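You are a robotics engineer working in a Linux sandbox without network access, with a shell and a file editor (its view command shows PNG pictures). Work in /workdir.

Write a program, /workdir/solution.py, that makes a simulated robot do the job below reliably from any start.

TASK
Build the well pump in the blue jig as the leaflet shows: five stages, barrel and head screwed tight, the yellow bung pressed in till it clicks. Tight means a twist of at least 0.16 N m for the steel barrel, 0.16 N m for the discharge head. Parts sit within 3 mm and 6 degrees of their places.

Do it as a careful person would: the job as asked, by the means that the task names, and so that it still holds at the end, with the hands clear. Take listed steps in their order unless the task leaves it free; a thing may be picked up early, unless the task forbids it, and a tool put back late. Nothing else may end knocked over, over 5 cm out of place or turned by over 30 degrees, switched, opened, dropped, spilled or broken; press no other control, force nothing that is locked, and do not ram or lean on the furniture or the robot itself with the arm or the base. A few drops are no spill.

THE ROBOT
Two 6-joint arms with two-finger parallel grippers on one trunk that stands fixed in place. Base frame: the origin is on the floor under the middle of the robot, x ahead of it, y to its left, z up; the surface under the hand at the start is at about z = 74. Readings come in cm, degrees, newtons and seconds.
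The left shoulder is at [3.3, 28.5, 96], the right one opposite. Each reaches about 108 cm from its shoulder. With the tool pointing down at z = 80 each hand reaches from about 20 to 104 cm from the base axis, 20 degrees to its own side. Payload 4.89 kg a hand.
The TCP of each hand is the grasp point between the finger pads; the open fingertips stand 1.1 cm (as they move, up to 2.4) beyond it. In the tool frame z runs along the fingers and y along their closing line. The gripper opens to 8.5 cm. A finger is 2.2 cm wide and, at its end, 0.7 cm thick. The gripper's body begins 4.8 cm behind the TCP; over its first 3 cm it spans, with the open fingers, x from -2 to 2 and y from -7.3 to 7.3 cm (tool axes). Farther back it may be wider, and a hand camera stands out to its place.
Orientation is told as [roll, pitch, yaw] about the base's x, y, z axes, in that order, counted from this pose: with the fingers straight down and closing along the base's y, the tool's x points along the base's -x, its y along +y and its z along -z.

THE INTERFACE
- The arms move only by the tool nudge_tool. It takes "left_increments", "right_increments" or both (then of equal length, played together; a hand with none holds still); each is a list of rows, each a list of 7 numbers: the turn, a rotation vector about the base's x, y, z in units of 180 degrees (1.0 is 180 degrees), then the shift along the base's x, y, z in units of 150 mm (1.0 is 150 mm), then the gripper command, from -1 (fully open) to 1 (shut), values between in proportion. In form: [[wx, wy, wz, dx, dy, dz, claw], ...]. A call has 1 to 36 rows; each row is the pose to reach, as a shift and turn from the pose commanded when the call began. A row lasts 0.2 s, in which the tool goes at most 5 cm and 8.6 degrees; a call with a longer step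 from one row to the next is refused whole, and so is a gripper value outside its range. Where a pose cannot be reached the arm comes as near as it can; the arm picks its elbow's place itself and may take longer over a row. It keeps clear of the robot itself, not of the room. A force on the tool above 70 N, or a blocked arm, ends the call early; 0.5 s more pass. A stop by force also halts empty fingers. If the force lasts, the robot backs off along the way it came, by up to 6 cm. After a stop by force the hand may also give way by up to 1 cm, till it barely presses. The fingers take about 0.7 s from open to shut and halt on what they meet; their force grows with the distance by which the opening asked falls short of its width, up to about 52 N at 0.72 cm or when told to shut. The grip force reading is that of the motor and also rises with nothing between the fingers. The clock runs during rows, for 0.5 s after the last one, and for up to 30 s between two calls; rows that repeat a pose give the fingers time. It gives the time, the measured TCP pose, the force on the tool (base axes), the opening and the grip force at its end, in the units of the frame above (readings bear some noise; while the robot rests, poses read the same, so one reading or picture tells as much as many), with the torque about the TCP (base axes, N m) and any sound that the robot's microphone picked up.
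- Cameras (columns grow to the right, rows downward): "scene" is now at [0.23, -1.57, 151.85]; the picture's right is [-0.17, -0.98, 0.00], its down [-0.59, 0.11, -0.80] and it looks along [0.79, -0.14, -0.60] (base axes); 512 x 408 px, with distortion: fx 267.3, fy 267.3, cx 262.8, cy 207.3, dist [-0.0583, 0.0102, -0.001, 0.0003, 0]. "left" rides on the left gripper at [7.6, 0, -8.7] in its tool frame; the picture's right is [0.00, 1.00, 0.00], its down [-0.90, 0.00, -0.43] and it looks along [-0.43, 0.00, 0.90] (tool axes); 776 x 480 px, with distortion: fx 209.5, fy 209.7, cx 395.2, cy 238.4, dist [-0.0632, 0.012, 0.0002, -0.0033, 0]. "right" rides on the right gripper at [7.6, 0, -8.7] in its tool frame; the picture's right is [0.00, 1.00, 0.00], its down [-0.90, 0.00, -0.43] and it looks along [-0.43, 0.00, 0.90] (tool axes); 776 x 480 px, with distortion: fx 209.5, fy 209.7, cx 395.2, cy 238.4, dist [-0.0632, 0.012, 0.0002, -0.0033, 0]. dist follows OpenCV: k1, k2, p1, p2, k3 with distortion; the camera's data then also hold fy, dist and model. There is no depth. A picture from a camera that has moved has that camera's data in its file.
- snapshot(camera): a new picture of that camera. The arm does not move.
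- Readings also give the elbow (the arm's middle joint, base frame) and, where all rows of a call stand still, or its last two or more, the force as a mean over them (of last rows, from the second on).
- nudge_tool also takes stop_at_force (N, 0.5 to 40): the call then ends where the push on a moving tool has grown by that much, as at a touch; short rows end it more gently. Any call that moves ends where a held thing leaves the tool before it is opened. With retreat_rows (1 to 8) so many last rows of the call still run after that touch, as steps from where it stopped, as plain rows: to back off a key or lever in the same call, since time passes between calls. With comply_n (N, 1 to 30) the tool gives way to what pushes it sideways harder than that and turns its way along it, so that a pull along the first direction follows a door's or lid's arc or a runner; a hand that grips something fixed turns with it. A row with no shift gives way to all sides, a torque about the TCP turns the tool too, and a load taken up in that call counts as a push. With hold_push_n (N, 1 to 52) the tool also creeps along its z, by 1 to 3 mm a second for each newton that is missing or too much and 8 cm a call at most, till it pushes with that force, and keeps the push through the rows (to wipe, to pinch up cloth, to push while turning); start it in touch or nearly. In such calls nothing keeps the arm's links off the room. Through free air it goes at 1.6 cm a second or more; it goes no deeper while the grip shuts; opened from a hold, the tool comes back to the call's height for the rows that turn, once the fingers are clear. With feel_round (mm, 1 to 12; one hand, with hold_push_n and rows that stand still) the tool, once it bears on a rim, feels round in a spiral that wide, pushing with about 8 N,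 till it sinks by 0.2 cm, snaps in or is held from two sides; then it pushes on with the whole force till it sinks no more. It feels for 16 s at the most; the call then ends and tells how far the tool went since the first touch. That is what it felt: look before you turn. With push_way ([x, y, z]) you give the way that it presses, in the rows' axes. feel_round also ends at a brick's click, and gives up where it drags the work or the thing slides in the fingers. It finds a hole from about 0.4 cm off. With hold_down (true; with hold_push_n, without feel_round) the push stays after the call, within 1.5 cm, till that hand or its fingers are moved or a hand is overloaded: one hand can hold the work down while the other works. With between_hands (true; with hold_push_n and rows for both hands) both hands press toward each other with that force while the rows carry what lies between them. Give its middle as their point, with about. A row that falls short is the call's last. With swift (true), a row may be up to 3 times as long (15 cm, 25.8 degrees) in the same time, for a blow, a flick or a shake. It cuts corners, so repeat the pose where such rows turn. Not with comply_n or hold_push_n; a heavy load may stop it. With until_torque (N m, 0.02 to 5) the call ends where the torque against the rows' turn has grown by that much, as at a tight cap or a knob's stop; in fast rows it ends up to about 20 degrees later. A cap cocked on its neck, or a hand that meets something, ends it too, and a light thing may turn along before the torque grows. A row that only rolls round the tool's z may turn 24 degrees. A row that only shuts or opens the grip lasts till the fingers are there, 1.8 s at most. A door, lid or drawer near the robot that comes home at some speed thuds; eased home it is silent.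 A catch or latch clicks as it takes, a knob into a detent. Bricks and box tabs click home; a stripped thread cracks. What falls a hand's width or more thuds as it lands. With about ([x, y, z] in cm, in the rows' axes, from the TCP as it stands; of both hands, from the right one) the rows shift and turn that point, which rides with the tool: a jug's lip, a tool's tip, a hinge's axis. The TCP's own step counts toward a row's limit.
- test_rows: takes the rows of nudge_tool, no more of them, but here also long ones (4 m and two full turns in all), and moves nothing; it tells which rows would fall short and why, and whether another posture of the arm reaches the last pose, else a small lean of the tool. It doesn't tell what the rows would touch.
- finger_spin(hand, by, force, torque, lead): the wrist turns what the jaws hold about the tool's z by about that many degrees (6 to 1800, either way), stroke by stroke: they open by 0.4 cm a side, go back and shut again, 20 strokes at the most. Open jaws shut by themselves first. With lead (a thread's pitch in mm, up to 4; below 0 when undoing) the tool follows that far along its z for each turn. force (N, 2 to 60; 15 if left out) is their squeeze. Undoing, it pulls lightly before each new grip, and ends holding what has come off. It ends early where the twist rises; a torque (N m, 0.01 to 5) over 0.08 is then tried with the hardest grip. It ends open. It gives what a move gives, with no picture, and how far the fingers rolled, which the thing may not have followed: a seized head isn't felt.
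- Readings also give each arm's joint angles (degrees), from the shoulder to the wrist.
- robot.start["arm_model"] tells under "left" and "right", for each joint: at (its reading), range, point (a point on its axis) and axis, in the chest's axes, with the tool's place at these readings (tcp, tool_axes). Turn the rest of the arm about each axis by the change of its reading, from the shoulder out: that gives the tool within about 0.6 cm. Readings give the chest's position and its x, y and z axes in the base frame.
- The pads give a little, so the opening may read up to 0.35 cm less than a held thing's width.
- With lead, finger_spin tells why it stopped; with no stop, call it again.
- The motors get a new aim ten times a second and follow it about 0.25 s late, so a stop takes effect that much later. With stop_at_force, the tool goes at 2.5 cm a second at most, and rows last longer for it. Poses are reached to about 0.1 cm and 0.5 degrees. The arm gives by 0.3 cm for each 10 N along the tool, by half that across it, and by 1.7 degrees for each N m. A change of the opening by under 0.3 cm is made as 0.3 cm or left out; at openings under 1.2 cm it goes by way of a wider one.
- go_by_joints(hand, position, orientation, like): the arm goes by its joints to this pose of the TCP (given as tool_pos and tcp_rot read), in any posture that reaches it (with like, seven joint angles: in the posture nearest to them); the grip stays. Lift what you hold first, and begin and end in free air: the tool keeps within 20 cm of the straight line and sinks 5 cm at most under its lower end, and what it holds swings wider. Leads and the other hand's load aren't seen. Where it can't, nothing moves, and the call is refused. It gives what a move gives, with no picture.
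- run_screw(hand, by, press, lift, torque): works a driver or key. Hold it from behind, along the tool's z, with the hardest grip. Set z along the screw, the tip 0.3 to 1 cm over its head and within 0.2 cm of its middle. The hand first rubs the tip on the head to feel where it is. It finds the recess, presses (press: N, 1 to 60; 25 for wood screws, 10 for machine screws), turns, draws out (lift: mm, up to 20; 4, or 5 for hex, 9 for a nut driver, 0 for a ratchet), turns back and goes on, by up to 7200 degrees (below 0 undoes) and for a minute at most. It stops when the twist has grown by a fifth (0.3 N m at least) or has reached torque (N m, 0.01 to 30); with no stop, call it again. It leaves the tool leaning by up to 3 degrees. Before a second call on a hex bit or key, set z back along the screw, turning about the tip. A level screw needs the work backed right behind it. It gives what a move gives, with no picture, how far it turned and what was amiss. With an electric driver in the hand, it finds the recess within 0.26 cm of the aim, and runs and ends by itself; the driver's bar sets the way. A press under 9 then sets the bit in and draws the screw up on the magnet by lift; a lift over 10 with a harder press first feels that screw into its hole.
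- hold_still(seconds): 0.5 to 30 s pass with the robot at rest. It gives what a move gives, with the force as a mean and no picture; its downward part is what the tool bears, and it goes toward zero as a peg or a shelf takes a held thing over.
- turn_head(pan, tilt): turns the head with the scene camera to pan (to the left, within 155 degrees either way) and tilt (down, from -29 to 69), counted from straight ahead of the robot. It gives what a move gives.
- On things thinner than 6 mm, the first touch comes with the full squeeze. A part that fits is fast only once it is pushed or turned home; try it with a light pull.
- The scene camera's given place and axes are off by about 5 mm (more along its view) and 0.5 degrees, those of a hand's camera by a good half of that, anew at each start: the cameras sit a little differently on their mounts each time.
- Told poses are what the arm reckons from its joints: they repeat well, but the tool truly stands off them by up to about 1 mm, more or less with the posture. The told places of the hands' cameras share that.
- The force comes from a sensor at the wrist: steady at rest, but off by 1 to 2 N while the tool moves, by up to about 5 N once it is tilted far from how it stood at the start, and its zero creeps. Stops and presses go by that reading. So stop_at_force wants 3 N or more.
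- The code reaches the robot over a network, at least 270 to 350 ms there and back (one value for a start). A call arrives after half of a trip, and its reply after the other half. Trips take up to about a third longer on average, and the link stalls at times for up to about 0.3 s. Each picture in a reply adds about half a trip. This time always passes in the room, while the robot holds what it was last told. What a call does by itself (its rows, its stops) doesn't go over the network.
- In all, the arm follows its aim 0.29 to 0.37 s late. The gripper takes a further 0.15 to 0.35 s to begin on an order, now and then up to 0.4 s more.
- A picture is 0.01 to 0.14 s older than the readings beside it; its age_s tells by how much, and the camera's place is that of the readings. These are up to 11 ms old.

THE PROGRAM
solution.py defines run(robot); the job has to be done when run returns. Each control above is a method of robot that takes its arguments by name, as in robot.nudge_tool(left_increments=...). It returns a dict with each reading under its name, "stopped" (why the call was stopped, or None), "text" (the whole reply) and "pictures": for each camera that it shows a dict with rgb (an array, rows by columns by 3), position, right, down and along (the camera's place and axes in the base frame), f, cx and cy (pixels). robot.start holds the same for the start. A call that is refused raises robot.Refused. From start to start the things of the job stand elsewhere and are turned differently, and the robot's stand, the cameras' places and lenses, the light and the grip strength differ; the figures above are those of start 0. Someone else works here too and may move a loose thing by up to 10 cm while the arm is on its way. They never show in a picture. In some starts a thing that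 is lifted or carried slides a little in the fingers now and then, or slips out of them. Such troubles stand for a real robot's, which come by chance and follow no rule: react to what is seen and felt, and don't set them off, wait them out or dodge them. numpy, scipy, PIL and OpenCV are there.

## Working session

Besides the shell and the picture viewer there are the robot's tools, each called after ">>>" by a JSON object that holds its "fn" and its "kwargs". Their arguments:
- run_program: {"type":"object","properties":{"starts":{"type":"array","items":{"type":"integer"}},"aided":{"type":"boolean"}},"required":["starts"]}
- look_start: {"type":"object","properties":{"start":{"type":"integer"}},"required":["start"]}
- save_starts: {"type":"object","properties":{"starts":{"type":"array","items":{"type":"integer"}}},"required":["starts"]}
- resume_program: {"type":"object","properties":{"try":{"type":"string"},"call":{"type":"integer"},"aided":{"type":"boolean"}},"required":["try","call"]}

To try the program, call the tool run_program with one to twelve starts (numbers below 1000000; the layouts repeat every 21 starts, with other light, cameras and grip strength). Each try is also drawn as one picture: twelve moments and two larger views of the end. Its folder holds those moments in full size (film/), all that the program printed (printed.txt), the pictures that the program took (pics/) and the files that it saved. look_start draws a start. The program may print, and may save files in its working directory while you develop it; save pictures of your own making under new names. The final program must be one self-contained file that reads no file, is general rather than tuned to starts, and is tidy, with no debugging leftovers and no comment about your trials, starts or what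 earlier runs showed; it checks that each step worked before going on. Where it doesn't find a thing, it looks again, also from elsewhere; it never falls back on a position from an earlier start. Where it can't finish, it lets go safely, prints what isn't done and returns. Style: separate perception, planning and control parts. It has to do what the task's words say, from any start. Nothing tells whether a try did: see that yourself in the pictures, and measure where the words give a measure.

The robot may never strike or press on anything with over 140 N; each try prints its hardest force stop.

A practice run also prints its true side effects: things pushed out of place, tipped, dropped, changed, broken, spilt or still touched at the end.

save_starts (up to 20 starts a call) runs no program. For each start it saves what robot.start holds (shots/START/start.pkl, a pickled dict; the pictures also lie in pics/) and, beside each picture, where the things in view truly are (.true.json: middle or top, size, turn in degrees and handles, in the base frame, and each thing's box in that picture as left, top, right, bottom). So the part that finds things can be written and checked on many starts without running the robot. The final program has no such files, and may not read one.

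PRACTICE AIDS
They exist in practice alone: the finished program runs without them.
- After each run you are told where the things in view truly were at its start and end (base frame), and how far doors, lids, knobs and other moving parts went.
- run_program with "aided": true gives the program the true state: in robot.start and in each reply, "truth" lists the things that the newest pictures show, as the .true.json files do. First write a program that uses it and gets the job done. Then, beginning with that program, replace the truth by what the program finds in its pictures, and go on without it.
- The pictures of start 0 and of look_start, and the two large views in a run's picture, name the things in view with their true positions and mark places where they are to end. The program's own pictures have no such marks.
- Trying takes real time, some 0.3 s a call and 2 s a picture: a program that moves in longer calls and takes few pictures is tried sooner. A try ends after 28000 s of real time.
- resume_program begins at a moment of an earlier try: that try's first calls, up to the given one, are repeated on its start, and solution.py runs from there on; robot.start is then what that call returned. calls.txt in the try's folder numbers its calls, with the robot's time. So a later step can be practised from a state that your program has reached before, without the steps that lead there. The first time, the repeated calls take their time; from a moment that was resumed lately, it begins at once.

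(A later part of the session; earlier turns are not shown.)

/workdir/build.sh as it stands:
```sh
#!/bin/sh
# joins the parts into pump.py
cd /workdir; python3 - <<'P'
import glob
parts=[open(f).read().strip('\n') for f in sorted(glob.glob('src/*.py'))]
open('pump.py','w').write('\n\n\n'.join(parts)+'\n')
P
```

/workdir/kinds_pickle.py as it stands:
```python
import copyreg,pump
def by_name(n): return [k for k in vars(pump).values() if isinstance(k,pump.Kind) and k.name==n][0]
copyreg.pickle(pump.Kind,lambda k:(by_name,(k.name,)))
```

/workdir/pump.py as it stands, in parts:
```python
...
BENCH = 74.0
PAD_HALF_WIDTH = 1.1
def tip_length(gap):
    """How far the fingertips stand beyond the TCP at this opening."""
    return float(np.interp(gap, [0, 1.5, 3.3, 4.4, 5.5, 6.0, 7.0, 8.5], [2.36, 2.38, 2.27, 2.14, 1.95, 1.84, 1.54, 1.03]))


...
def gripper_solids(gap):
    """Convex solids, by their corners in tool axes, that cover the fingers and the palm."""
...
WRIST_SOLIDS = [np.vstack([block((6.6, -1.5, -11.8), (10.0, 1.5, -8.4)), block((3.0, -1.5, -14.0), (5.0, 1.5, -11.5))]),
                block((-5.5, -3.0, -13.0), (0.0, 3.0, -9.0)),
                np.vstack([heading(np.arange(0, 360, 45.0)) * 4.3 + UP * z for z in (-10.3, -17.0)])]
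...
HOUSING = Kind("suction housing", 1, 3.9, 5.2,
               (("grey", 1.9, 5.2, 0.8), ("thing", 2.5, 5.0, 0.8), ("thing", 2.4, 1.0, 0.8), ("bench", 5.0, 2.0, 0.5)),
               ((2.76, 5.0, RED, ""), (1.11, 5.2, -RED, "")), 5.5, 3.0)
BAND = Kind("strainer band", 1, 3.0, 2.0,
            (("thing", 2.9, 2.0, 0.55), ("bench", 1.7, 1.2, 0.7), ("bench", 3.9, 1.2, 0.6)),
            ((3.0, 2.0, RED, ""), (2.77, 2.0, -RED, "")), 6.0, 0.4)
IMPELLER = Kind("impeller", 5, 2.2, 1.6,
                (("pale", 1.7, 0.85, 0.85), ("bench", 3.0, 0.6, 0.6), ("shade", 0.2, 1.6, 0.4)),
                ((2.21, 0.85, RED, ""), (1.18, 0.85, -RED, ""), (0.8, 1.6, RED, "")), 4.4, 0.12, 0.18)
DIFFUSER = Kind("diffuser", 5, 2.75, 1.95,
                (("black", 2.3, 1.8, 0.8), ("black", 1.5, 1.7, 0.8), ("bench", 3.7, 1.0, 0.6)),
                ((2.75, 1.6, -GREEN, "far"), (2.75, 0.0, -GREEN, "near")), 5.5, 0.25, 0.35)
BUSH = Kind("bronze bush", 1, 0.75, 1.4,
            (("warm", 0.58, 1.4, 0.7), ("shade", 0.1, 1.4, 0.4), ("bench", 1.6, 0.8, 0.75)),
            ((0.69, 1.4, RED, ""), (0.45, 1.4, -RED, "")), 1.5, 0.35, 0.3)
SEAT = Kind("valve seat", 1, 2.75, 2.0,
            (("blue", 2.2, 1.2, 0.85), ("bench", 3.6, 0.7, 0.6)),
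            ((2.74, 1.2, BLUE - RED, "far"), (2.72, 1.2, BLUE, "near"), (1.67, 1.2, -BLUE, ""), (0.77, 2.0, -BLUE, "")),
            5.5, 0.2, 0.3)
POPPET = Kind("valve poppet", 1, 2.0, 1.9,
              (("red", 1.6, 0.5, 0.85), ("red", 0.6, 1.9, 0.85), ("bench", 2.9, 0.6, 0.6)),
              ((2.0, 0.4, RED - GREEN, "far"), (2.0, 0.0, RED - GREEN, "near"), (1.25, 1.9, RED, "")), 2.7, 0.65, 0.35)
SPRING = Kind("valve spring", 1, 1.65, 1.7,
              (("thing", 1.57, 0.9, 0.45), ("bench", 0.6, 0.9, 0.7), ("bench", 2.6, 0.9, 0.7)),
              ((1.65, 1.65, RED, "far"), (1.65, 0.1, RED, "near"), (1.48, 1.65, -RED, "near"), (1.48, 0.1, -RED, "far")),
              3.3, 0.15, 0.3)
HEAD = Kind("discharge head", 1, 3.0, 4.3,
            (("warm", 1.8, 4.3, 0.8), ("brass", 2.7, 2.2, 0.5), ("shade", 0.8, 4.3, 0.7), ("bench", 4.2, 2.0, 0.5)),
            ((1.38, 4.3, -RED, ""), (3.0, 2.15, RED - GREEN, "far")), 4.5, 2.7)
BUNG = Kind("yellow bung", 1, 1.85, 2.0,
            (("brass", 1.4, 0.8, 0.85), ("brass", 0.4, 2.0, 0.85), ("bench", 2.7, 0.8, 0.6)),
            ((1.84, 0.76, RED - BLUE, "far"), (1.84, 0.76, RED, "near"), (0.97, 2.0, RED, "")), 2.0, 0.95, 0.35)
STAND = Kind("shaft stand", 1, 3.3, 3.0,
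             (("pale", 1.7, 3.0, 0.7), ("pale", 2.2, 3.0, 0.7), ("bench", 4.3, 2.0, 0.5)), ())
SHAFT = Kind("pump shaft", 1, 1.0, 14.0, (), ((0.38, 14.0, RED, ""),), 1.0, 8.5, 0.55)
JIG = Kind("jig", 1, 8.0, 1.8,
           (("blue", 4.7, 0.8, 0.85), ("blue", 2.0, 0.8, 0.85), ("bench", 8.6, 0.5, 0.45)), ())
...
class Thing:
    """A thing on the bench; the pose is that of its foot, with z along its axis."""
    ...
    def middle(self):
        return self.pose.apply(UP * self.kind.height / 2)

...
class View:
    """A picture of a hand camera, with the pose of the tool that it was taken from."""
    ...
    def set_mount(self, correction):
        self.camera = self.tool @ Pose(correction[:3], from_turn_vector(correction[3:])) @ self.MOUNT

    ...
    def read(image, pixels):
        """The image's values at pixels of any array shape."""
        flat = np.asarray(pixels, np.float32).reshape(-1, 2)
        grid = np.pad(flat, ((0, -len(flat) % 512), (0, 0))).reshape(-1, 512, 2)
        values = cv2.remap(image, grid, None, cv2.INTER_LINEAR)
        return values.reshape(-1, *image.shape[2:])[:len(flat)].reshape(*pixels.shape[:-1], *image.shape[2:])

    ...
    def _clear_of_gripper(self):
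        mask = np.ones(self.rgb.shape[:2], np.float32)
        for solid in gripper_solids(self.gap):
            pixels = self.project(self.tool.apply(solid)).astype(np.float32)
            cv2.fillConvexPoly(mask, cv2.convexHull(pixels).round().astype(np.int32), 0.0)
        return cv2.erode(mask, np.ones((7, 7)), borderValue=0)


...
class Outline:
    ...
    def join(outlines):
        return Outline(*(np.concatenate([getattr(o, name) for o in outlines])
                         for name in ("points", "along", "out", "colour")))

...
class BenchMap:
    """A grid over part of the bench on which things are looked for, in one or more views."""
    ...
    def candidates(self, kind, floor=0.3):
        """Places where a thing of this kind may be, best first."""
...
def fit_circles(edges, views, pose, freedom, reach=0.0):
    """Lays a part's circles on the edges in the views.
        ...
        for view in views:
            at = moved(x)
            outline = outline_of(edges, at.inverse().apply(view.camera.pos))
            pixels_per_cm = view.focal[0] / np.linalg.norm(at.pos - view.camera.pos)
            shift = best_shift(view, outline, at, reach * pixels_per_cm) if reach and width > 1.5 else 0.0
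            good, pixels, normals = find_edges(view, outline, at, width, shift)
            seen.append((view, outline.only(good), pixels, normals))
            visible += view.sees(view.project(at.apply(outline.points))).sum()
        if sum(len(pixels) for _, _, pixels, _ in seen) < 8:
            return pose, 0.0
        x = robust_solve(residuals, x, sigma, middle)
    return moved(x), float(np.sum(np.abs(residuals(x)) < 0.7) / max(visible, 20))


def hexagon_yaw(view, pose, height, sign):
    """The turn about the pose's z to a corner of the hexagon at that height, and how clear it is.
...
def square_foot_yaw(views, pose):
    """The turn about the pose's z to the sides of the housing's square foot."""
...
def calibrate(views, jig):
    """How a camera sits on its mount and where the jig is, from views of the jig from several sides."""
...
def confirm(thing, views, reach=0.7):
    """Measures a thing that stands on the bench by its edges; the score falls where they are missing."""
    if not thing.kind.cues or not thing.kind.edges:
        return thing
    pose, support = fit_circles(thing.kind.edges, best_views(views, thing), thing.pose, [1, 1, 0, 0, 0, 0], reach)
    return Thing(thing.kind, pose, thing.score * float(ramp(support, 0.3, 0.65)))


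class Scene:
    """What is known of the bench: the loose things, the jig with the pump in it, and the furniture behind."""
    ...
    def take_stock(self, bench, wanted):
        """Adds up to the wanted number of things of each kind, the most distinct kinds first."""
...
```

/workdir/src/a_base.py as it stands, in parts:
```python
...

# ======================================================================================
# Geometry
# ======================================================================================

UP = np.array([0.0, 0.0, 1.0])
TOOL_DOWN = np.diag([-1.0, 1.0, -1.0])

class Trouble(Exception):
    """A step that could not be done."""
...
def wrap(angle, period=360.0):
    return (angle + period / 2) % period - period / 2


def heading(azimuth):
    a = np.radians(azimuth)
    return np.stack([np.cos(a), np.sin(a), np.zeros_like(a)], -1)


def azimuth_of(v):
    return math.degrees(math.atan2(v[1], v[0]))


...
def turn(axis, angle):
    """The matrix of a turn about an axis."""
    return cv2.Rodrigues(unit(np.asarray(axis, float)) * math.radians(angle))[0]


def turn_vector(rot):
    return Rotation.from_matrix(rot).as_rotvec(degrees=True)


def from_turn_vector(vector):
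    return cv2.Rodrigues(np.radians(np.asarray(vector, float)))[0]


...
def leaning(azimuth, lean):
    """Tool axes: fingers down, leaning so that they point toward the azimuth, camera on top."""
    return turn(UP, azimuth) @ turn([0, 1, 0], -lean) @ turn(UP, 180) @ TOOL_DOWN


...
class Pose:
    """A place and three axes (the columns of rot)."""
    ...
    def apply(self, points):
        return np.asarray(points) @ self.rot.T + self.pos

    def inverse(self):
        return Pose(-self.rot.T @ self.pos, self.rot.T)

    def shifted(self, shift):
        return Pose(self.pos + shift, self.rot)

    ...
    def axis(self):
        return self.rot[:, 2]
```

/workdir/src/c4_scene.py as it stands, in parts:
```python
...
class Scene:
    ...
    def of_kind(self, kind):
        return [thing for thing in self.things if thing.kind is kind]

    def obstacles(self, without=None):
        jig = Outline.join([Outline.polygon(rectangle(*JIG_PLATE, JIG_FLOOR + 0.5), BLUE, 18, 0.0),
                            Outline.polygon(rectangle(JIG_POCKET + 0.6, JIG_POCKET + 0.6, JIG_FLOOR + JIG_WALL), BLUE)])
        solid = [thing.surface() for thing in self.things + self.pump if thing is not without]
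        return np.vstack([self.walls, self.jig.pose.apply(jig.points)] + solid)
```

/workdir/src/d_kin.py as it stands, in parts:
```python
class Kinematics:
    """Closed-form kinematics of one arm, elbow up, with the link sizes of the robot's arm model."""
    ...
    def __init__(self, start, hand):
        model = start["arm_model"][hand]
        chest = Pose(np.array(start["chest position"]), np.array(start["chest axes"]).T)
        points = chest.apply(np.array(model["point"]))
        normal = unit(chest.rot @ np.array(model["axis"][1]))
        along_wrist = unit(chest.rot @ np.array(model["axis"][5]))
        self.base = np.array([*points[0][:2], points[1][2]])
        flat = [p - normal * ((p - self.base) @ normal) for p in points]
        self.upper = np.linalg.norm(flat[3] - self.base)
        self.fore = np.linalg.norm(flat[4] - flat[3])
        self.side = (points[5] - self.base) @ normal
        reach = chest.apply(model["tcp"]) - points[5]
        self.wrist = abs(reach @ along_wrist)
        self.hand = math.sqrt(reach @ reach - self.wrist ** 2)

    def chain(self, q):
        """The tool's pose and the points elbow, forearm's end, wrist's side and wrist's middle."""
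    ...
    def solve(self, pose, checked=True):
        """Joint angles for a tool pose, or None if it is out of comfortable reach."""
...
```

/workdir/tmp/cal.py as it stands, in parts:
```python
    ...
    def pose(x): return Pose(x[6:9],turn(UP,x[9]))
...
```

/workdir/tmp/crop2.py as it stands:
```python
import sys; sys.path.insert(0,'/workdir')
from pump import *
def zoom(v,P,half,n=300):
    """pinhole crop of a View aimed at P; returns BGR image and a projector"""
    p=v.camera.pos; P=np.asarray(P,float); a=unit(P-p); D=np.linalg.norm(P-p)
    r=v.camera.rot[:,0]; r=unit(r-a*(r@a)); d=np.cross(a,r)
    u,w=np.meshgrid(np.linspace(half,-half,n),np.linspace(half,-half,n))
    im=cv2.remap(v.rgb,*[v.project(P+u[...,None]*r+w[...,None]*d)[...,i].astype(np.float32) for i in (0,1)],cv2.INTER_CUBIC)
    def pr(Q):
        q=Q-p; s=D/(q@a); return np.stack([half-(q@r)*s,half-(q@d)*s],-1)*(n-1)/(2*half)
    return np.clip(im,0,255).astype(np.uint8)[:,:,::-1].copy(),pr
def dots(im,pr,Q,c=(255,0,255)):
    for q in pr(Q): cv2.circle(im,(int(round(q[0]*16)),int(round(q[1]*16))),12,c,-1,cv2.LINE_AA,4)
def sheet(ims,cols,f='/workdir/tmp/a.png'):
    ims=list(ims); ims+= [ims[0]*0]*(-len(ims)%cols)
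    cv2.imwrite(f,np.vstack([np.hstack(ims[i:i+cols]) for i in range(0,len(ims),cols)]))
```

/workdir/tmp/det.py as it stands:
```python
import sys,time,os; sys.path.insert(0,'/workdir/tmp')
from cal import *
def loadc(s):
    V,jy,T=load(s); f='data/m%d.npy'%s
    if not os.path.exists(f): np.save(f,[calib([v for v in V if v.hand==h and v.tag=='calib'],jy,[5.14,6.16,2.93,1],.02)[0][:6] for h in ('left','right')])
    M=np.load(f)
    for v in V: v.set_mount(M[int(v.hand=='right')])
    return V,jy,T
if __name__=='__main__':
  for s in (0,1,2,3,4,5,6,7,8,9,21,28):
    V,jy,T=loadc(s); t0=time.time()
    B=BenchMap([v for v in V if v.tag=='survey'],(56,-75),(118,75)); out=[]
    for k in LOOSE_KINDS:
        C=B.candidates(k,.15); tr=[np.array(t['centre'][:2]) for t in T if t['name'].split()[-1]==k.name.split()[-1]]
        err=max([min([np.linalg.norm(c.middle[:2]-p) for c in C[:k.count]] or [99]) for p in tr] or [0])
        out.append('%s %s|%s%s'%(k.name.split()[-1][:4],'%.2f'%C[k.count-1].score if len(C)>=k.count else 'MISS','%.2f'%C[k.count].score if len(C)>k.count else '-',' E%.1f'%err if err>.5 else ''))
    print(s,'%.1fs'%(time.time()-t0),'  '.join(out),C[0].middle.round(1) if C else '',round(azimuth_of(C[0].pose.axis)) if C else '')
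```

View /workdir/tmp/a.png

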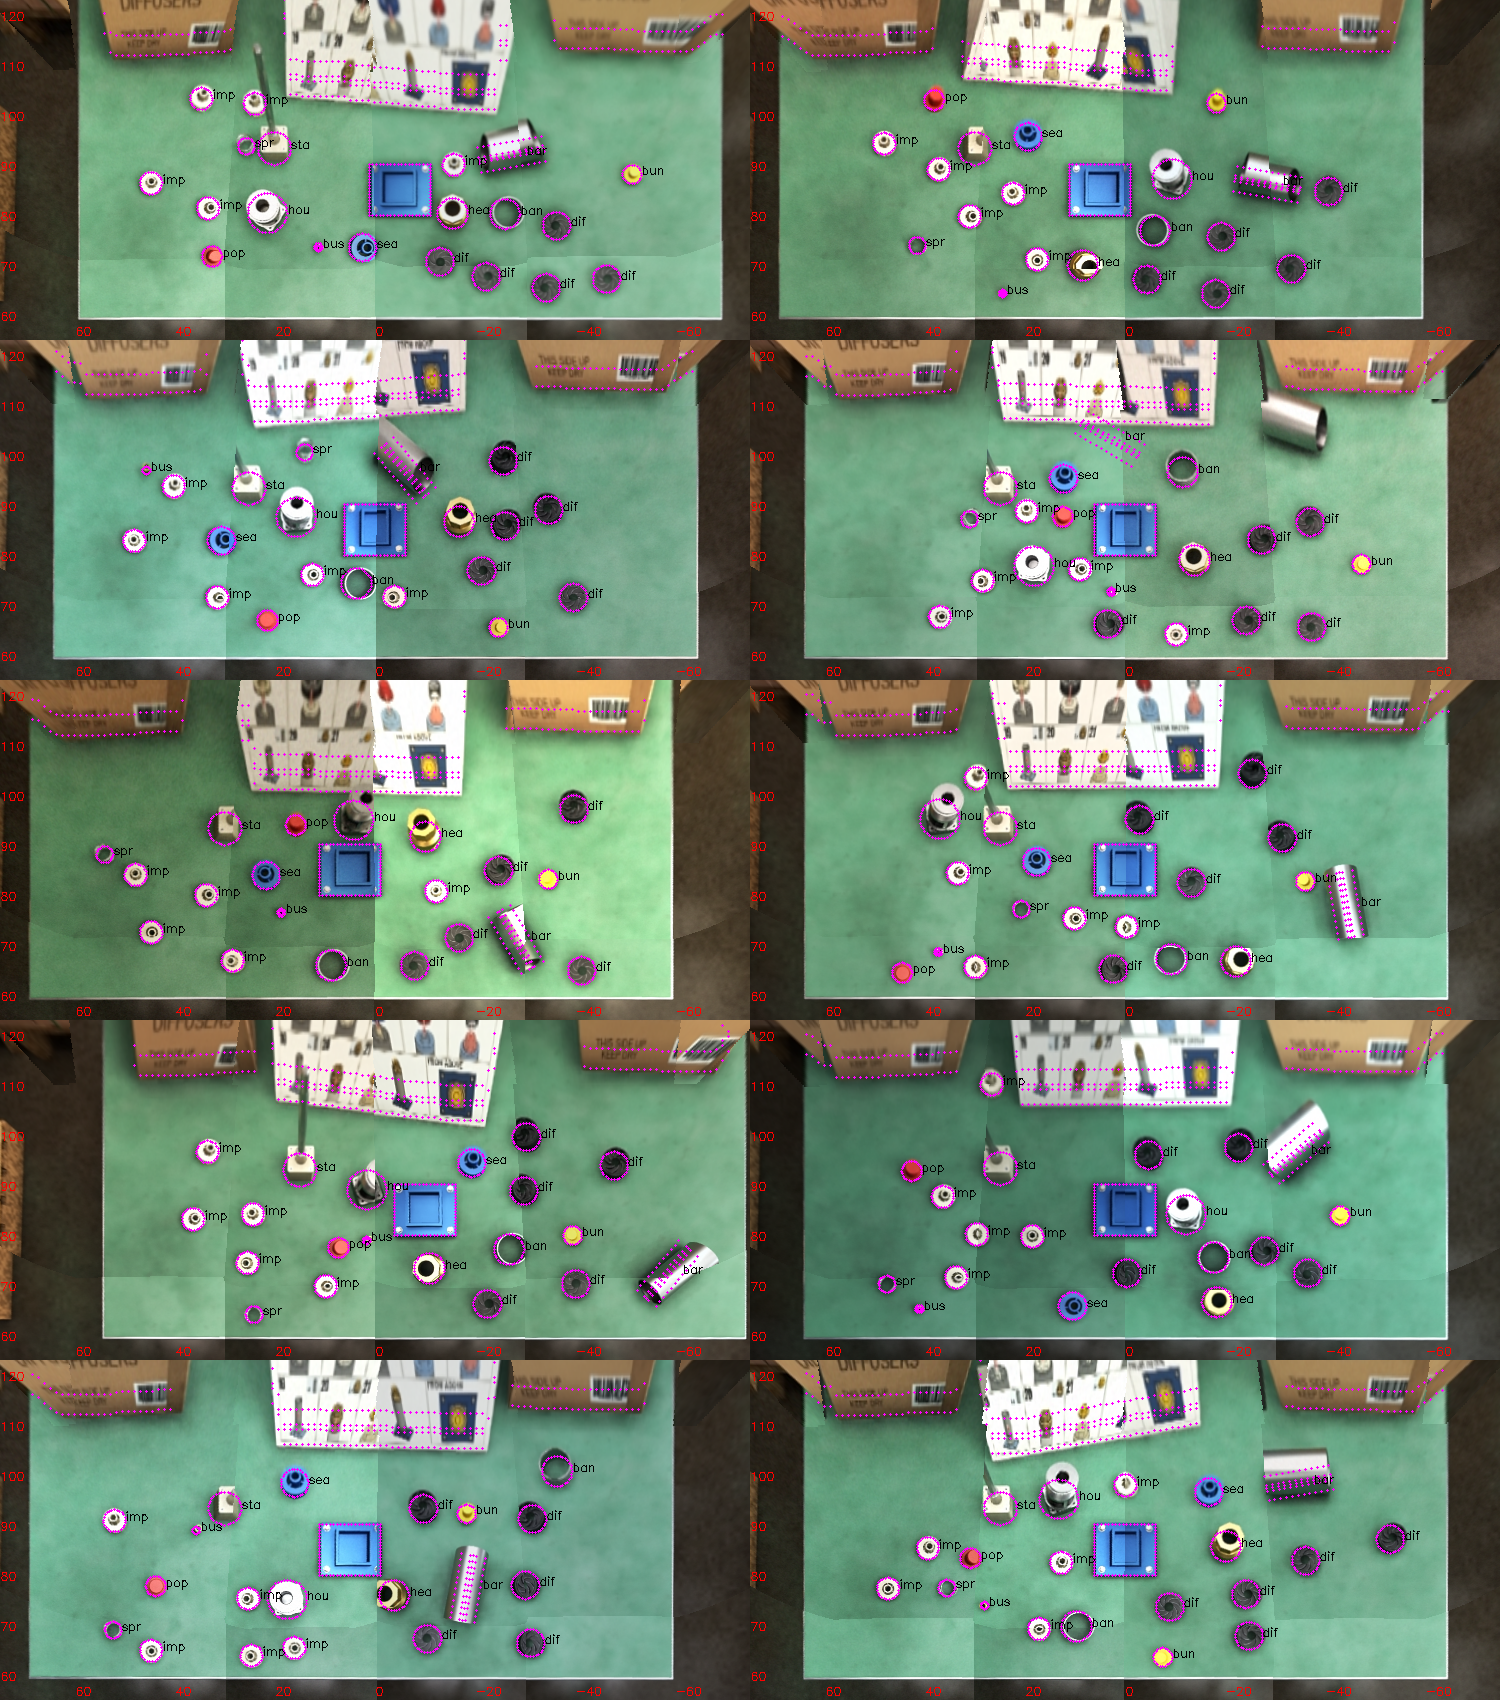

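```bash
cd /workdir; python3 - <<'P'
s=open('src/d_kin.py').read()
s='''# ======================================================================================
# Planning
# ======================================================================================


'''+s.rstrip()+'''

    def swing(self, start, goal):
        """Poses along an even motion of the joints, each within a row's reach of the one before."""
        a, b = self.solve(start, checked=False), self.solve(goal, checked=False)
        count = 1
        while True:
            poses = [start] + [self.chain(a + (b - a) * k / count)[0] for k in range(1, count)] + [goal]
            longest = max(max(np.linalg.norm(p.pos - o.pos) / 4.0, np.linalg.norm(turn_vector(p.rot @ o.rot.T)) / 8.0)
                          for o, p in zip(poses, poses[1:]))
            if longest <= 1:
                return poses[1:]
            count = math.ceil(count * longest)

    def outward(self, place):
        """The azimuth from the shoulder to a place."""
        return azimuth_of(place - self.base)

    def raised(self, pose, height):
        """The pose lifted to at least that height, and drawn toward the shoulder as far as the reach needs."""
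        lifted = pose.shifted(UP * max(0.0, height - pose.pos[2]))
        for back in np.arange(0, 25, 1.0):
            drawn = lifted.shifted(-back * heading(self.outward(pose.pos)))
            if self.solve(drawn) is not None:
                return drawn
        return lifted
'''
s=s.replace('''        model = start["arm_model"][hand]
''','''        self.inward = -1.0 if hand == "left" else 1.0
        model = start["arm_model"][hand]
''')
open('src/d_kin.py','w').write(s)
s=open('src/a_base.py').read()
s+='''

def line(start, goal, step=3.0, swing=7.0):
    """Evenly spaced poses from the start, which is left out, to the goal."""
    shift, spin = goal.pos - start.pos, turn_vector(goal.rot @ start.rot.T)
    count = max(1, math.ceil(max(np.linalg.norm(shift) / step, np.linalg.norm(spin) / swing)))
    return [Pose(start.pos + shift * k / count, from_turn_vector(spin * k / count) @ start.rot)
            for k in range(1, count + 1)]


def upright(place, yaw=0.0):
    return Pose(np.asarray(place, float), turn(UP, yaw))
'''
open('src/a_base.py','w').write(s)
P
cat > src/e_plan.py <<'P'
ARM_RADIUS = 7.0


@dataclass
class Load:
    """A thing in the fingers: its pose in tool axes, and the yaw of its square or hexagon in its own axes."""
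    kind: Kind
    in_tool: Pose
    key: float = 0.0

    def tool_for(self, pose):
        return pose @ self.in_tool.inverse()

    def solid(self):
        ring = heading(np.arange(0, 360, 45.0)) * self.kind.radius * 1.05
        return self.in_tool.apply(np.vstack([ring, ring + UP * self.kind.height]))


@lru_cache(maxsize=None)
def hand_faces(gap):
    return [ConvexHull(solid).equations for solid in gripper_solids(gap) + WRIST_SOLIDS]


class Clearance:
    """Tells how near an arm, its hand and its load come to the obstacles."""

    def __init__(self, kin, obstacles, gap, load=None):
        self.kin, self.obstacles = kin, obstacles
        self.faces = hand_faces(round(gap, 1)) + ([ConvexHull(load.solid()).equations] if load else [])
        self.corners = np.vstack(WRIST_SOLIDS + gripper_solids(gap)[::2])

    def at(self, pose):
        """The least distance; far below zero where the pose is out of reach."""
        joints = self.kin.solve(pose)
        if joints is None:
            return -10.0
        near = pose.inverse().apply(self.obstacles[np.linalg.norm(self.obstacles - pose.pos, axis=1) < 22])
        room = [np.max(near @ faces[:, :3].T + faces[:, 3], 1).min(initial=10.0) for faces in self.faces]
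        links = np.vstack([self.kin.chain(joints)[1], pose.pos - 20 * pose.axis])
        for a, b in zip(links, links[1:]):
            along = np.clip((self.obstacles - a) @ (b - a) / ((b - a) @ (b - a)), 0, 1)
            room.append(np.linalg.norm(self.obstacles - a - along[:, None] * (b - a), axis=1).min() - ARM_RADIUS)
        return min(*room, links[:, 2].min() - ARM_RADIUS - BENCH, pose.apply(self.corners)[:, 2].min() - BENCH)

    def along(self, poses):
        return min(self.at(pose) for pose in poses)

    def route(self, start, goal):
        """Legs, each a list of poses, from start to goal: up, across and down, as low as is safe."""
        needed = min(2.5, self.at(start) - 0.2, self.at(goal) - 0.2)
        options = []
        for height in (0.0, 88.0, 94.0, 100.0, 106.0, 112.0):
            up, down = self.kin.raised(start, height), self.kin.raised(goal, height)
            legs = [line(start, up), self.kin.swing(up, down), line(down, goal)]
            room = min(self.along(legs[0] + legs[2]), self.along(legs[1]) - (1.0 if len(legs[1]) > 3 else 0.0))
            legs = [leg for leg, a, b in zip(legs, (start, None, down), (up, None, goal))
                    if a is None or np.linalg.norm(a.pos - b.pos) > 0.01]
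            if room >= needed:
                return legs
            options.append((room, legs))
        room, legs = max(options, key=lambda option: option[0])
        if room < min(needed, 0.0) - 0.5:
            raise Trouble("no free way for the arm")
        return legs


def grip_in_tool(kind, lean):
    """Where an upright part lies in tool axes when the pads' lowest corners take it; its x is the way of the lean."""
    rot = leaning(0.0, lean)
    corner = rot @ np.array([-PAD_HALF_WIDTH, 0.0, tip_length(kind.grip_width)])
    return Pose(np.array([-kind.grip_inset, 0.0, kind.grip_height]) - corner, rot).inverse()


def opening_for(kind):
    return min(kind.grip_width + 1.5, 8.5)


def column(pose, height, step=2.0):
    """Poses from that height above the pose down to it."""
    return [pose.shifted(UP * h) for h in np.linspace(height, 0, math.ceil(height / step) + 1)]


@dataclass
class Grasp:
    hand: str
    load: Load
    azimuth: float
    cost: float

    def tool_at(self, foot):
        return self.load.tool_for(upright(foot, self.azimuth))


def fitting_azimuths(kin, scene, load, foot, drop, key=0.0, period=0.0):
    """(cost, azimuth) of the ways in which the hand can bring its load down on the foot, best first."""
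    clearance = Clearance(kin, scene.obstacles(with_pump=False), load.kind.grip_width + 0.8)
    outward = kin.outward(foot)
    azimuths = outward + kin.inward * np.arange(15.0, 110.0, 10.0)
    if period:
        azimuths = np.unique(np.round(azimuths + wrap(key - load.key - azimuths, period), 3))
    options = []
    for azimuth in azimuths:
        room = clearance.along(column(load.tool_for(upright(foot, azimuth)), drop, 6.0))
        if room > 0.2 and kin.inward * (azimuth - outward) > 14:
            options.append((0.03 * abs(kin.inward * (azimuth - outward) - 38) - 3 * min(room, 1.2), float(azimuth)))
    return sorted(options)


def plan_grasp(kins, scene, thing, foot, drop, key=0.0, period=0.0, leans=(35.0, 42.0, 50.0)):
    """The best way to take an upright thing from the bench, such that it can be put down on the foot."""
    kind, obstacles, grasps = thing.kind, scene.obstacles(without=thing), []
    for hand, kin in kins.items():
        clearance = Clearance(kin, obstacles, opening_for(kind))
        for lean in leans:
            for swing in np.arange(14.0, 170.0, 8.0):
                azimuth = kin.outward(thing.middle) + kin.inward * swing
                load = Load(kind, grip_in_tool(kind, lean), azimuth_of(thing.pose.rot[:, 0]) - azimuth)
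                grasp = Grasp(hand, load, azimuth, 0.0)
                room = clearance.along(column(grasp.tool_at(thing.pose.pos), kind.height - kind.grip_height + 1.0, 3.0))
                if room > 0.0:
                    grasp.cost = (0.015 * abs(swing - 38) + 0.2 * abs(lean - leans[0]) - 4 * min(room, 1.2)
                                  + 0.03 * np.linalg.norm(thing.middle - kin.base))
                    grasps.append(grasp)
    feasible = []
    for grasp in sorted(grasps, key=lambda g: g.cost):
        ways = fitting_azimuths(kins[grasp.hand], scene, grasp.load, foot, drop, key, period)
        if ways:
            feasible.append((grasp.cost + ways[0][0], grasp))
        if len(feasible) >= (8 if period else 3):
            break
    if not feasible:
        raise Trouble(f"no way to take the {kind.name}")
    return min(feasible, key=lambda option: option[0])[1]
P
cat > src/f_arm.py <<'P'
# ======================================================================================
# Control
# ======================================================================================


class Arm:
    """One arm with its hand and camera. It keeps book of the commanded pose, since rows count from there."""
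    MAX_ROWS = 36
    FULL_GAP = 8.5

    def __init__(self, robot, hand):
        self.robot, self.hand = robot, hand
        self.reply = robot.start
        self.kin = Kinematics(robot.start, hand)
        self.aim = self.measured
        self.claw = -1.0
        self.mount = np.zeros(6)
        self.load = None

    @property
    def measured(self):
        rot = Rotation.from_euler("xyz", self.reply[self.hand + "_tcp_rot"], degrees=True).as_matrix()
        return Pose(np.array(self.reply[self.hand + "_tool_pos"], float), rot @ TOOL_DOWN)

    @property
    def gap(self):
        return self.reply[self.hand + "_finger_gap"]

    @property
    def force(self):
        return np.array(self.reply[self.hand + "_wrist_force"], float)

    @property
    def torque(self):
        return np.array(self.reply[self.hand + "_torque"], float)

    def play(self, poses, **options):
        """Runs the poses as rows. Returns why the motion stopped, or None."""
        for first in range(0, len(poses), self.MAX_ROWS):
            batch = poses[first:first + self.MAX_ROWS]
            rows = [[*map(float, turn_vector(p.rot @ self.aim.rot.T) / 180),
                     *map(float, (p.pos - self.aim.pos) / 15), self.claw] for p in batch]
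            self.reply = self.robot.nudge_tool(**{self.hand + "_increments": rows}, **options)
            if self.reply["stopped"]:
                self.aim = self.stopped_at([self.aim] + batch)
                return self.reply["stopped"]
            self.aim = batch[-1]
        return None

    def stopped_at(self, poses):
        """The commanded pose after a stop: the point of the rows' line that is nearest to the tool."""
        here = self.measured
        path = [p for a, b in zip(poses, poses[1:]) for p in line(a, b, 0.01, 0.1)]
        return min(path, key=lambda p: np.linalg.norm(p.pos - here.pos) + 2 * np.linalg.norm(p.rot - here.rot))

    def move(self, goal, step=2.0, swing=6.0):
        """A straight move through free air."""
        self.follow(line(self.aim, goal, step, swing))

    def follow(self, poses):
        stopped = self.play(poses)
        if stopped:
            raise Trouble(f"the {self.hand} arm was {stopped}")

    def feel(self, goal, step=0.15, force=4.0):
        """A slow straight move that ends at a touch. Returns whether it touched."""
        return bool(self.play(line(self.aim, goal, step, 2.0), stop_at_force=force))

    def rest(self, seconds=0.5):
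        self.reply = self.robot.hold_still(seconds=seconds)

    def set_gap(self, gap):
        self.claw = float(np.clip(1 - 2 * gap / self.FULL_GAP, -1, 1))
        self.play([self.aim])

    def look(self):
        self.rest()
        picture = self.robot.snapshot(camera=self.hand)["pictures"][self.hand]
        return View(picture, self.measured, self.gap, self.mount)
P
python3 - <<'P'
s=open('/workdir/src/c4_scene.py').read()
s=s.replace("def obstacles(self, without=None):","def obstacles(self, without=None, with_pump=True):").replace("self.things + self.pump if","self.things + self.pump * with_pump if")
open('/workdir/src/c4_scene.py','w').write(s)
s=open('/workdir/src/c2_detect.py').read()
s=s.replace("(9, 24)","(7, 12)")
open('/workdir/src/c2_detect.py','w').write(s)
P
./build.sh; cat > tmp/t7.py <<'P'
import sys; sys.path.insert(0,'/workdir/tmp')
from det import *
for s in range(10):
    Sc=pickle.load(open('data/scene%d.pkl'%s,'rb')); st=pickle.load(open('shots/%d/start.pkl'%s,'rb'))
    K={h:Kinematics(st,h) for h in ('left','right')}; out=[]; t0=time.time()
    for k in (HOUSING,BAND,IMPELLER,DIFFUSER,BUSH,SEAT,POPPET,SPRING,HEAD,BUNG):
        for t in Sc.of_kind(k):
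            foot=Sc.jig.pose.pos+UP*{HOUSING:.8,BAND:2,IMPELLER:6,DIFFUSER:6,HEAD:18,BUNG:22}.get(k,14)
            try:
                g=plan_grasp(K,Sc,t,foot,{IMPELLER:11,DIFFUSER:11}.get(k,4),0,{HOUSING:90,IMPELLER:60}.get(k,0))
                lean=math.degrees(math.acos(-g.tool_at(foot).axis[2])); r=Clearance(K[g.hand],Sc.obstacles(t),opening_for(k)).at(g.tool_at(t.pose.pos))
                if lean>36 or r<1: out.append('%s%s:%s az%d l%.0f r%.1f'%(k.name.split()[-1][:3],t.middle[:2].round(),g.hand[0],g.azimuth,lean,r))
            except Trouble as e: out.append('FAIL %s %s'%(k.name,t.middle.round()))
            Sc.things.remove(t)
    print(s,round(time.time()-t0),out)
P
python3 tmp/t7.py
```

```text
0 5 ['imp[ 91. -16.]:l az-80 l50 r0.7']
1 4 []
2 4 []
3 5 []
4 4 []
5 4 ['bun[ 84. -36.]:r az98 l35 r0.5']
6 4 []
7 4 ['imp[111.  27.]:l az-22 l50 r1.7']
8 4 []
9 4 []
```

```bash
cd /workdir; cat > src/g_cell.py <<'P'
class Workcell:
    """Both arms at the bench: looking round, going about and taking things up."""
    PARK = (52.0, 50.0, 104.0)
    SURVEY = (((72, 44, 97), 180, 0), ((72, 16, 97), 180, 0), ((84, 16, 97), 180, -18), ((86, 44, 97), 180, -18),
              ((78, 44, 99), 100, 10), ((94, 46, 97), 20, 38), ((93, 14, 97), 35, 38))
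    JIG_VIEWS = (((-4, 0, 98), 35, 30), ((-1, 0, 88), 55, 45), ((-1, 0, 84), 35, 35), ((-1, 0, 84), 85, 35),
                 ((-4, 3, 97), 85, 30), ((-9, 8, 92), 120, 15), ((-9, 4, 88), 180, -15))

    def __init__(self, robot):
        self.arms = {hand: Arm(robot, hand) for hand in ("left", "right")}
        self.kins = {hand: arm.kin for hand, arm in self.arms.items()}
        self.jig_seen = {}
        self.scene = None

    @staticmethod
    def mirrored(arm, place, inward, lean, origin=np.zeros(3)):
        """A pose that is given for the left arm, on this arm's side."""
        return Pose(origin + np.array(place, float) * [1, -arm.kin.inward, 1], leaning(arm.kin.inward * inward, lean))

    def look_round(self):
        """Finds the jig, calibrates both cameras on it and takes stock of the bench."""
        views = {hand: [] for hand in self.arms}
        for arm in self.arms.values():
            self.swing(arm, self.mirrored(arm, self.PARK, 180, 0))
        for hand, arm in self.arms.items():
            for spot in self.SURVEY:
                self.swing(arm, arm.kin.raised(self.mirrored(arm, *spot), 0.0))
                if spot[2] != 10:
                    views[hand].append(arm.look())
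            jig = self.find_jig(sum(views.values(), []))
            close = []
            for spot in self.JIG_VIEWS:
                self.swing(arm, arm.kin.raised(self.mirrored(arm, *spot, jig.pos * [1, 1, 0]), 0.0))
                close.append(arm.look())
            arm.mount, self.jig_seen[hand] = calibrate(close, jig)
            for view in views[hand]:
                view.set_mount(arm.mount)
            self.swing(arm, arm.kin.raised(arm.aim, 100.0))
            self.swing(arm, self.mirrored(arm, self.PARK, 180, 0))
        self.scene = Scene(sum(views.values(), []), self.jig_seen["left"])

    @staticmethod
    def find_jig(views):
        found = BenchMap(views, Scene.LOW, Scene.HIGH).candidates(JIG)
        if not found:
            raise Trouble("the jig was not found")
        return found[0].pose

    @staticmethod
    def swing(arm, goal):
        arm.follow(arm.kin.swing(arm.aim, goal))

    def travel(self, arm, goal):
        """Goes to the goal by a way that is clear of all that is known, with the other arm parked."""
        for other in self.arms.values():
            if other is not arm:
                self.park(other)
        self.go(arm, goal)

    def go(self, arm, goal):
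        for leg in Clearance(arm.kin, self.scene.obstacles(), arm.gap, arm.load).route(arm.aim, goal):
            arm.follow(leg)

    def park(self, arm):
        goal = self.mirrored(arm, (55.0, 48.0, 98.0), 50, 35)
        if np.linalg.norm(arm.aim.pos - goal.pos) > 8.0:
            self.go(arm, goal)

    def sight(self, arm, thing):
        """Looks at a thing on the bench, and searches round its place if it has gone. Returns it as it now stands."""
        view = arm.look()
        self.scene.things.remove(thing)
        seen = confirm(Thing(thing.kind, thing.pose), [view])
        if seen.score < 0.6:
            bench = BenchMap([view], thing.middle[:2] - 17, thing.middle[:2] + 17)
            found = self.scene.take_stock(bench, {thing.kind: 1})
            if not found:
                raise Trouble(f"the {thing.kind.name} is no longer where it was")
            seen = found[0]
        else:
            self.scene.things.append(seen)
        seen.pose = upright(seen.pose.pos, azimuth_of(seen.pose.rot[:, 0]) + key_yaw(seen.kind, view, seen.pose))
        return seen

    def fetch(self, kind, foot, drop, key=0.0, period=0.0):
        """Takes up a thing of this kind so that it can be put down on the foot. Returns the arm that holds it."""
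        thing = min(self.scene.of_kind(kind), key=lambda t: t.middle[0])
        grasp = plan_grasp(self.kins, self.scene, thing, foot, drop)
        arm = self.arms[grasp.hand]
        arm.claw = 1 - 2 * opening_for(kind) / arm.FULL_GAP
        self.travel(arm, arm.kin.raised(grasp.tool_at(thing.pose.pos + UP * 9.0), 0.0))
        thing = self.sight(arm, thing)
        grasp = plan_grasp({arm.hand: arm.kin}, self.scene, thing, foot, drop, key, period)
        self.travel(arm, grasp.tool_at(thing.pose.pos + UP * (kind.height - kind.grip_height + 1.0)))
        thing = self.sight(arm, thing)
        goal = grasp.tool_at(thing.pose.pos)
        arm.move(goal.shifted(arm.aim.pos * UP - goal.pos * UP))
        arm.feel(goal, 0.4, 6.0)
        arm.set_gap(0.0)
        view = arm.look()
        if abs(arm.gap - kind.grip_width + 0.1) > 0.45:
            raise Trouble(f"the fingers missed the {kind.name}")
        pose, _ = fit_circles(kind.edges, [view], upright(thing.pose.pos, grasp.azimuth), [0.3, 0.3, 0, 0, 0, 0], 0.3)
        arm.load = Load(kind, view.tool.inverse() @ pose, key_yaw(kind, view, pose))
        self.scene.things.remove(thing)
        arm.move(arm.kin.raised(arm.aim, arm.aim.pos[2] + 3.0), 1.0)
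        return arm
P
cat >> src/c3_fit.py <<'P'


def key_yaw(kind, view, pose):
    """The turn about the pose's z to the part's square or hexagon; zero for a part that is round."""
    if kind is HOUSING:
        return square_foot_yaw([view], pose)
    return hexagon_yaw(view, pose, kind.height, -1)[0] if kind is IMPELLER else 0.0
P
./build.sh
cat > dev.py <<'P'
"""development hooks: logs, saved views, resumable state"""
import sys,pickle,time,inspect,os
sys.path.insert(0,'/workdir')
import pump,kinds_pickle
from pump import *
np.set_printoptions(precision=2,suppress=True,linewidth=200)
LOG=open('log.txt','w')
def log(*a): print(*a,file=LOG,flush=True)
class Counted:
    def __init__(s,robot,n=0): s.r=robot; s.n=n; s.start=robot.start; s.Refused=robot.Refused; s.truth=None
    def __getattr__(s,k):
        f=getattr(s.r,k)
        def g(**kw):
            s.n+=1; r=f(**kw)
            if r.get('truth'): s.truth=r['truth']
            return r
        return g
R=None
def where():
    return '/'.join(f.function for f in inspect.stack(0)[2:7][::-1] if f.function not in ('run','follow','<module>','<listcomp>'))
def hook(robot,n=0):
    global R; R=Counted(robot,n)
    play,look=Arm.play,Arm.look
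    def play2(a,poses,**o):
        r=play(a,poses,**o); m=a.measured; part=(m@a.load.in_tool).pos if a.load else m.pos
        extra=[l for l in a.reply['text'].split('\n') if 'sound' in l.lower() or 'click' in l.lower()]
        log('%d t%.0f %s %s n%d'%(R.n,a.reply['time'],a.hand[0],where(),len(poses)),'part' if a.load else 'tcp',part,'off',m.pos-a.aim.pos,'F',a.force.round(1),'T',a.torque,'gap',a.gap,a.reply[a.hand+'_grasp_force'],('STOP '+r[:90]) if r else '',*extra)
        return r
    def look2(a):
        v=look(a); d=dict(vars(v)); d['rgb']=cv2.imencode('.png',v.rgb.astype(np.uint8))[1]; d.pop('clear'); d.update(tag=where(),hand=a.hand,load=a.load,truth=R.truth,n=R.n)
        pickle.dump(d,open('v%04d.pkl'%R.n,'wb')); log(R.n,'LOOK',a.hand[0],d['tag'],'F',a.force.round(1),'T',a.torque,'gap',a.gap); return v
    Arm.play,Arm.look=play2,look2
    return R
def save(obj,arms,name):
    for a in arms: a.robot=None
    pickle.dump((R.n,obj),open('state_%s.pkl'%name,'wb')); log('STATE',name,R.n)
    for a in arms: a.robot=R
def truth(word):
    return [(t['centre'],t['yaw'],t['tilt'],t['foot_top_z']) for t in R.truth or [] if word in t['name'] and abs(t['centre'][0]-86)<2.5 and t['foot_top_z'][0]>74.3]
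P
cat > tmp/views.py <<'P'
import sys,pickle,glob; sys.path.insert(0,'/workdir'); sys.path.insert(0,'/workdir/tmp')
from crop2 import *
import kinds_pickle
np.set_printoptions(precision=3,suppress=True,linewidth=200)
def lv(f):
    d=pickle.load(open(f,'rb')); v=View.__new__(View); v.__dict__.update(d); v.rgb=cv2.imdecode(d['rgb'],1).astype(np.float32); v.clear=v._clear_of_gripper(); return v
def V(run,n): return lv(glob.glob('/workdir/runs/%s*/v%04d.pkl'%(run,n))[0])
def allv(run,tag=''):
    for f in sorted(glob.glob('/workdir/runs/%s*/v*.pkl'%run)):
        if tag in pickle.load(open(f,'rb'))['tag']: v=lv(f); v.file=f; yield v
P
cat > solution.py <<'P'
import sys; sys.path.insert(0,'/workdir')
from dev import *
import dev
def put(c,kind,z,entry,key=0,period=0,arm=None):
    foot=c.scene.jig.pose.pos+UP*(.8+z)
    arm=arm or c.fetch(kind,foot,entry+2,key,period)
    foot=c.jig_seen[arm.hand].pos*[1,1,0]+UP*foot[2]
    az=fitting_azimuths(arm.kin,c.scene,arm.load,foot,entry+2,key,period)[0][1]
    goal=arm.load.tool_for(upright(foot,az))
    c.travel(arm,goal.shifted(UP*(entry+2))); arm.look()
    arm.move(goal.shifted(UP*(entry+.3))); arm.look()
    t=arm.feel(goal.shifted(-UP*.8)); arm.look()
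    print(kind.name,arm.hand,'az',round(az),'touch',t,'z',round((arm.measured@arm.load.in_tool).pos[2]-74.8,2),arm.force,truth(kind.name))
    arm.load=None; arm.set_gap(kind.grip_width+1); arm.move(arm.aim.shifted(UP*3)); arm.look()
    print('  after',truth(kind.name))
    return arm
def run(robot):
    R=hook(robot); c=Workcell(R); c.look_round(); save(c,c.arms.values(),'round')
    print({h:p.pos for h,p in c.jig_seen.items()},len(c.scene.things))
    st=c.scene.of_kind(STAND)[0]; shaft=Thing(SHAFT,upright(st.pose.pos+UP*.4)); c.scene.things.append(shaft); print('stand',st.pose.pos)
    put(c,HOUSING,0,1.0,0,90); c.scene.pump=[Thing(BAND,upright(c.scene.jig.pose.pos+UP*4))]; save(c,c.arms.values(),'housing')
    put(c,BAND,1.2,4.0); save(c,c.arms.values(),'band')
    a=c.arms['left']; g=Grasp('left',Load(SHAFT,grip_in_tool(SHAFT,35)),-30,0); a.claw=1-2*3.5/8.5
    c.travel(a,g.tool_at(shaft.pose.pos+UP*8)); v=a.look()
    p,s=fit_circles(SHAFT.edges,[v],shaft.pose,[1,1,0,0,0,0],1.0); print('tip',p.pos,s)
    a.move(g.tool_at(p.pos+UP*8)); a.feel(g.tool_at(p.pos),.4); a.look(); a.set_gap(0); v=a.look(); print('gap',a.gap)
    p,s=fit_circles(SHAFT.edges,[v],upright(p.pos,-30),[1,1,0,0,0,0],.4); print('tip',p.pos,s)
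    a.load=Load(SHAFT,v.tool.inverse()@p); c.scene.things.remove(shaft)
    a.feel(a.aim.shifted(UP*4),.4,8); a.look(); save(c,c.arms.values(),'shaft_held')
    put(c,SHAFT,1.0,4.2,arm=a); save(c,c.arms.values(),'shaft')
P
sed -i 's/        if sum(len(pixels) for _, _, pixels, _ in seen) < 8:/        if sum(len(pixels) for _, _, pixels, _ in seen) < 8:/' src/c3_fit.py
```

```text
(no output)
```

>>> {"fn": "run_program", "kwargs": {"starts": [0,1], "aided": true}}

```text
start 0: the program ran to its end; ended at 290 s after 173 calls; force stops 0; side effects: none; picture: runs/009_start0/film.png
truly, at the start (base frame, cm): suction housing middle [81.4, 21.5, 76.6], turned -124.0 degrees; strainer band middle [81.3, -25.9, 75.0], turned 156.0 degrees; pump shaft middle [94.5, 20.0, 81.4], turned -90.0 degrees; stage impeller middle [103.3, 24.0, 74.8], turned 178.0 degrees; stage diffuser middle [71.8, -13.0, 75.0], turned 26.0 degrees; stage impeller middle [87.4, 44.8, 74.8], turned -8.0 degrees; stage diffuser middle [66.6, -34.1, 75.0], turned -56.0 degrees; stage impeller middle [82.4, 33.4, 74.8], turned -172.0 degrees; stage diffuser middle [68.3, -46.3, 75.0], turned -163.0 degrees; stage impeller middle [91.2, -15.6, 74.8], turned 88.0 degrees; stage diffuser middle [68.8, -22.2, 75.0], turned -116.0 degrees; stage impeller middle [104.3, 34.7, 74.8], turned -39.0 degrees; stage diffuser middle [79.0, -36.2, 75.0], turned -157.0 degrees; bronze bush middle [74.6, 11.4, 74.7], turned 11.0 degrees; valve seat middle [74.5, 2.5, 75.0], turned -2.0 degrees; valve poppet middle [72.8, 32.6, 74.9], turned -143.0 degrees
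truly, at the end (base frame, cm): suction housing middle [86.0, -5.0, 78.6], turned -68.0 degrees; strainer band middle [86.0, -5.0, 78.6], turned 176.0 degrees; pump shaft middle [86.0, -5.0, 84.2], turned -125.0 degrees; stage impeller middle [103.3, 24.0, 74.8], turned 178.0 degrees; stage diffuser middle [71.8, -13.0, 75.0], turned 26.0 degrees; stage diffuser middle [66.6, -34.1, 75.0], turned -56.0 degrees; stage diffuser middle [68.3, -46.3, 75.0], turned -163.0 degrees; stage impeller middle [91.2, -15.6, 74.8], turned 88.0 degrees; stage diffuser middle [68.8, -22.2, 75.0], turned -116.0 degrees; stage impeller middle [104.3, 34.7, 74.8], turned -39.0 degrees; stage diffuser middle [79.0, -36.2, 75.0], turned -157.0 degrees; bronze bush middle [74.6, 11.4, 74.7], turned 11.0 degrees; valve seat middle [74.5, 2.5, 75.0], turned -2.0 degrees; valve spring middle [94.7, 25.7, 74.8], turned -82.0 degrees; steel barrel middle [93.1, -27.1, 77.0], turned 104.0 degrees; discharge head middle [81.3, -15.4, 76.2], turned 90.0 degrees
{'left': array([85.94, -5.03, 74.79]), 'right': array([85.97, -5.11, 74.72])} 20
stand [94.3 19.8 74. ]
suction housing left az -45 touch True z 1.19 [-0.5 -0.6 -2.8] [([86.0, -5.0, 78.6], -68.0, 0, [76.0, 81.3])]
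  after [([86.0, -5.0, 78.6], -68.0, 0, [76.0, 81.2])]
strainer band right az 70 touch True z 2.78 [-0.6  0.6  0.9] [([86.0, -5.0, 78.6], 176.0, 0, [77.6, 79.6])]
  after [([86.0, -5.0, 78.6], 176.0, 0, [77.6, 79.6])]
tip [94.43 19.91 74.4 ] 0.6071428571428571
gap 1.0
tip [94.43 19.91 74.4 ] 0.0
pump shaft left az -65 touch True z 2.41 [ 0.9 -1.4  0.1] [([86.0, -5.0, 84.2], -125.0, 0, [77.2, 91.2])]
  after [([86.0, -5.0, 84.2], -125.0, 0, [77.2, 91.2])]

start 1: the program ran to its end; ended at 281 s after 170 calls; force stops 0; side effects: none; picture: runs/009_start1/film.png
truly, at the start (base frame, cm): suction housing middle [88.2, -9.5, 76.6], turned 162.0 degrees; strainer band middle [77.8, -6.0, 75.0], turned -147.0 degrees; pump shaft middle [94.5, 30.0, 81.4], turned -90.0 degrees; stage impeller middle [72.1, 17.5, 74.8], turned -35.0 degrees; stage diffuser middle [68.1, -4.4, 75.0], turned -135.0 degrees; stage impeller middle [85.3, 22.4, 74.8], turned -180.0 degrees; stage diffuser middle [76.7, -19.3, 75.0], turned -57.0 degrees; stage impeller middle [80.7, 31.0, 74.8], turned -9.0 degrees; stage diffuser middle [85.7, -40.8, 75.0], turned -53.0 degrees; stage impeller middle [95.3, 48.1, 74.8], turned -29.0 degrees; stage diffuser middle [65.3, -18.2, 75.0], turned -158.0 degrees; stage impeller middle [90.1, 37.2, 74.8], turned -159.0 degrees; stage diffuser middle [70.2, -33.3, 75.0], turned 79.0 degrees; bronze bush middle [65.3, 24.4, 74.7], turned 164.0 degrees; valve seat middle [96.7, 19.4, 75.0], turned 52.0 degrees; valve poppet middle [103.9, 38.2, 74.9], turned 111.0 degrees
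truly, at the end (base frame, cm): suction housing middle [86.0, 5.0, 78.6], turned 155.0 degrees; strainer band middle [86.0, 5.0, 78.6], turned -136.0 degrees; pump shaft middle [86.0, 5.0, 84.2], turned -120.0 degrees; stage impeller middle [72.1, 17.5, 74.8], turned -35.0 degrees; stage diffuser middle [68.1, -4.4, 75.0], turned -135.0 degrees; stage impeller middle [85.3, 22.4, 74.8], turned -180.0 degrees; stage diffuser middle [76.7, -19.3, 75.0], turned -57.0 degrees; stage impeller middle [80.7, 31.0, 74.8], turned -9.0 degrees; stage diffuser middle [85.7, -40.8, 75.0], turned -53.0 degrees; stage diffuser middle [65.3, -18.2, 75.0], turned -158.0 degrees; stage impeller middle [90.1, 37.2, 74.8], turned -159.0 degrees; stage diffuser middle [70.2, -33.3, 75.0], turned 79.0 degrees; bronze bush middle [65.3, 24.4, 74.7], turned 164.0 degrees; valve seat middle [96.7, 19.4, 75.0], turned 52.0 degrees; valve poppet middle [103.9, 38.2, 74.9], turned 111.0 degrees; valve spring middle [74.9, 41.5, 74.8], turned -147.0 degrees
{'left': array([85.97,  4.97, 74.74]), 'right': array([85.96,  5.  , 74.8 ])} 20
stand [94.3 30.  74. ]
suction housing right az 45 touch True z 1.22 [ 0.5 -0.8 -3.3] [([86.0, 5.0, 78.6], 155.0, 0, [76.0, 81.3])]
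  after [([86.0, 5.0, 78.6], 155.0, 0, [76.0, 81.2])]
strainer band right az 75 touch True z 2.79 [0.2 0.  0.4] [([86.0, 5.0, 78.6], -136.0, 0, [77.6, 79.6])]
  after [([86.0, 5.0, 78.6], -136.0, 0, [77.6, 79.6])]
tip [94.5  29.94 74.4 ] 0.9642857142857143
gap 0.99
tip [94.5  29.94 74.4 ] 0.0
pump shaft left az -60 touch True z 2.39 [ 3.  -1.1 -0.4] [([86.0, 4.9, 84.2], -120.0, 0, [77.2, 91.2])]
  after [([86.0, 5.0, 84.2], -120.0, 0, [77.2, 91.2])]
```

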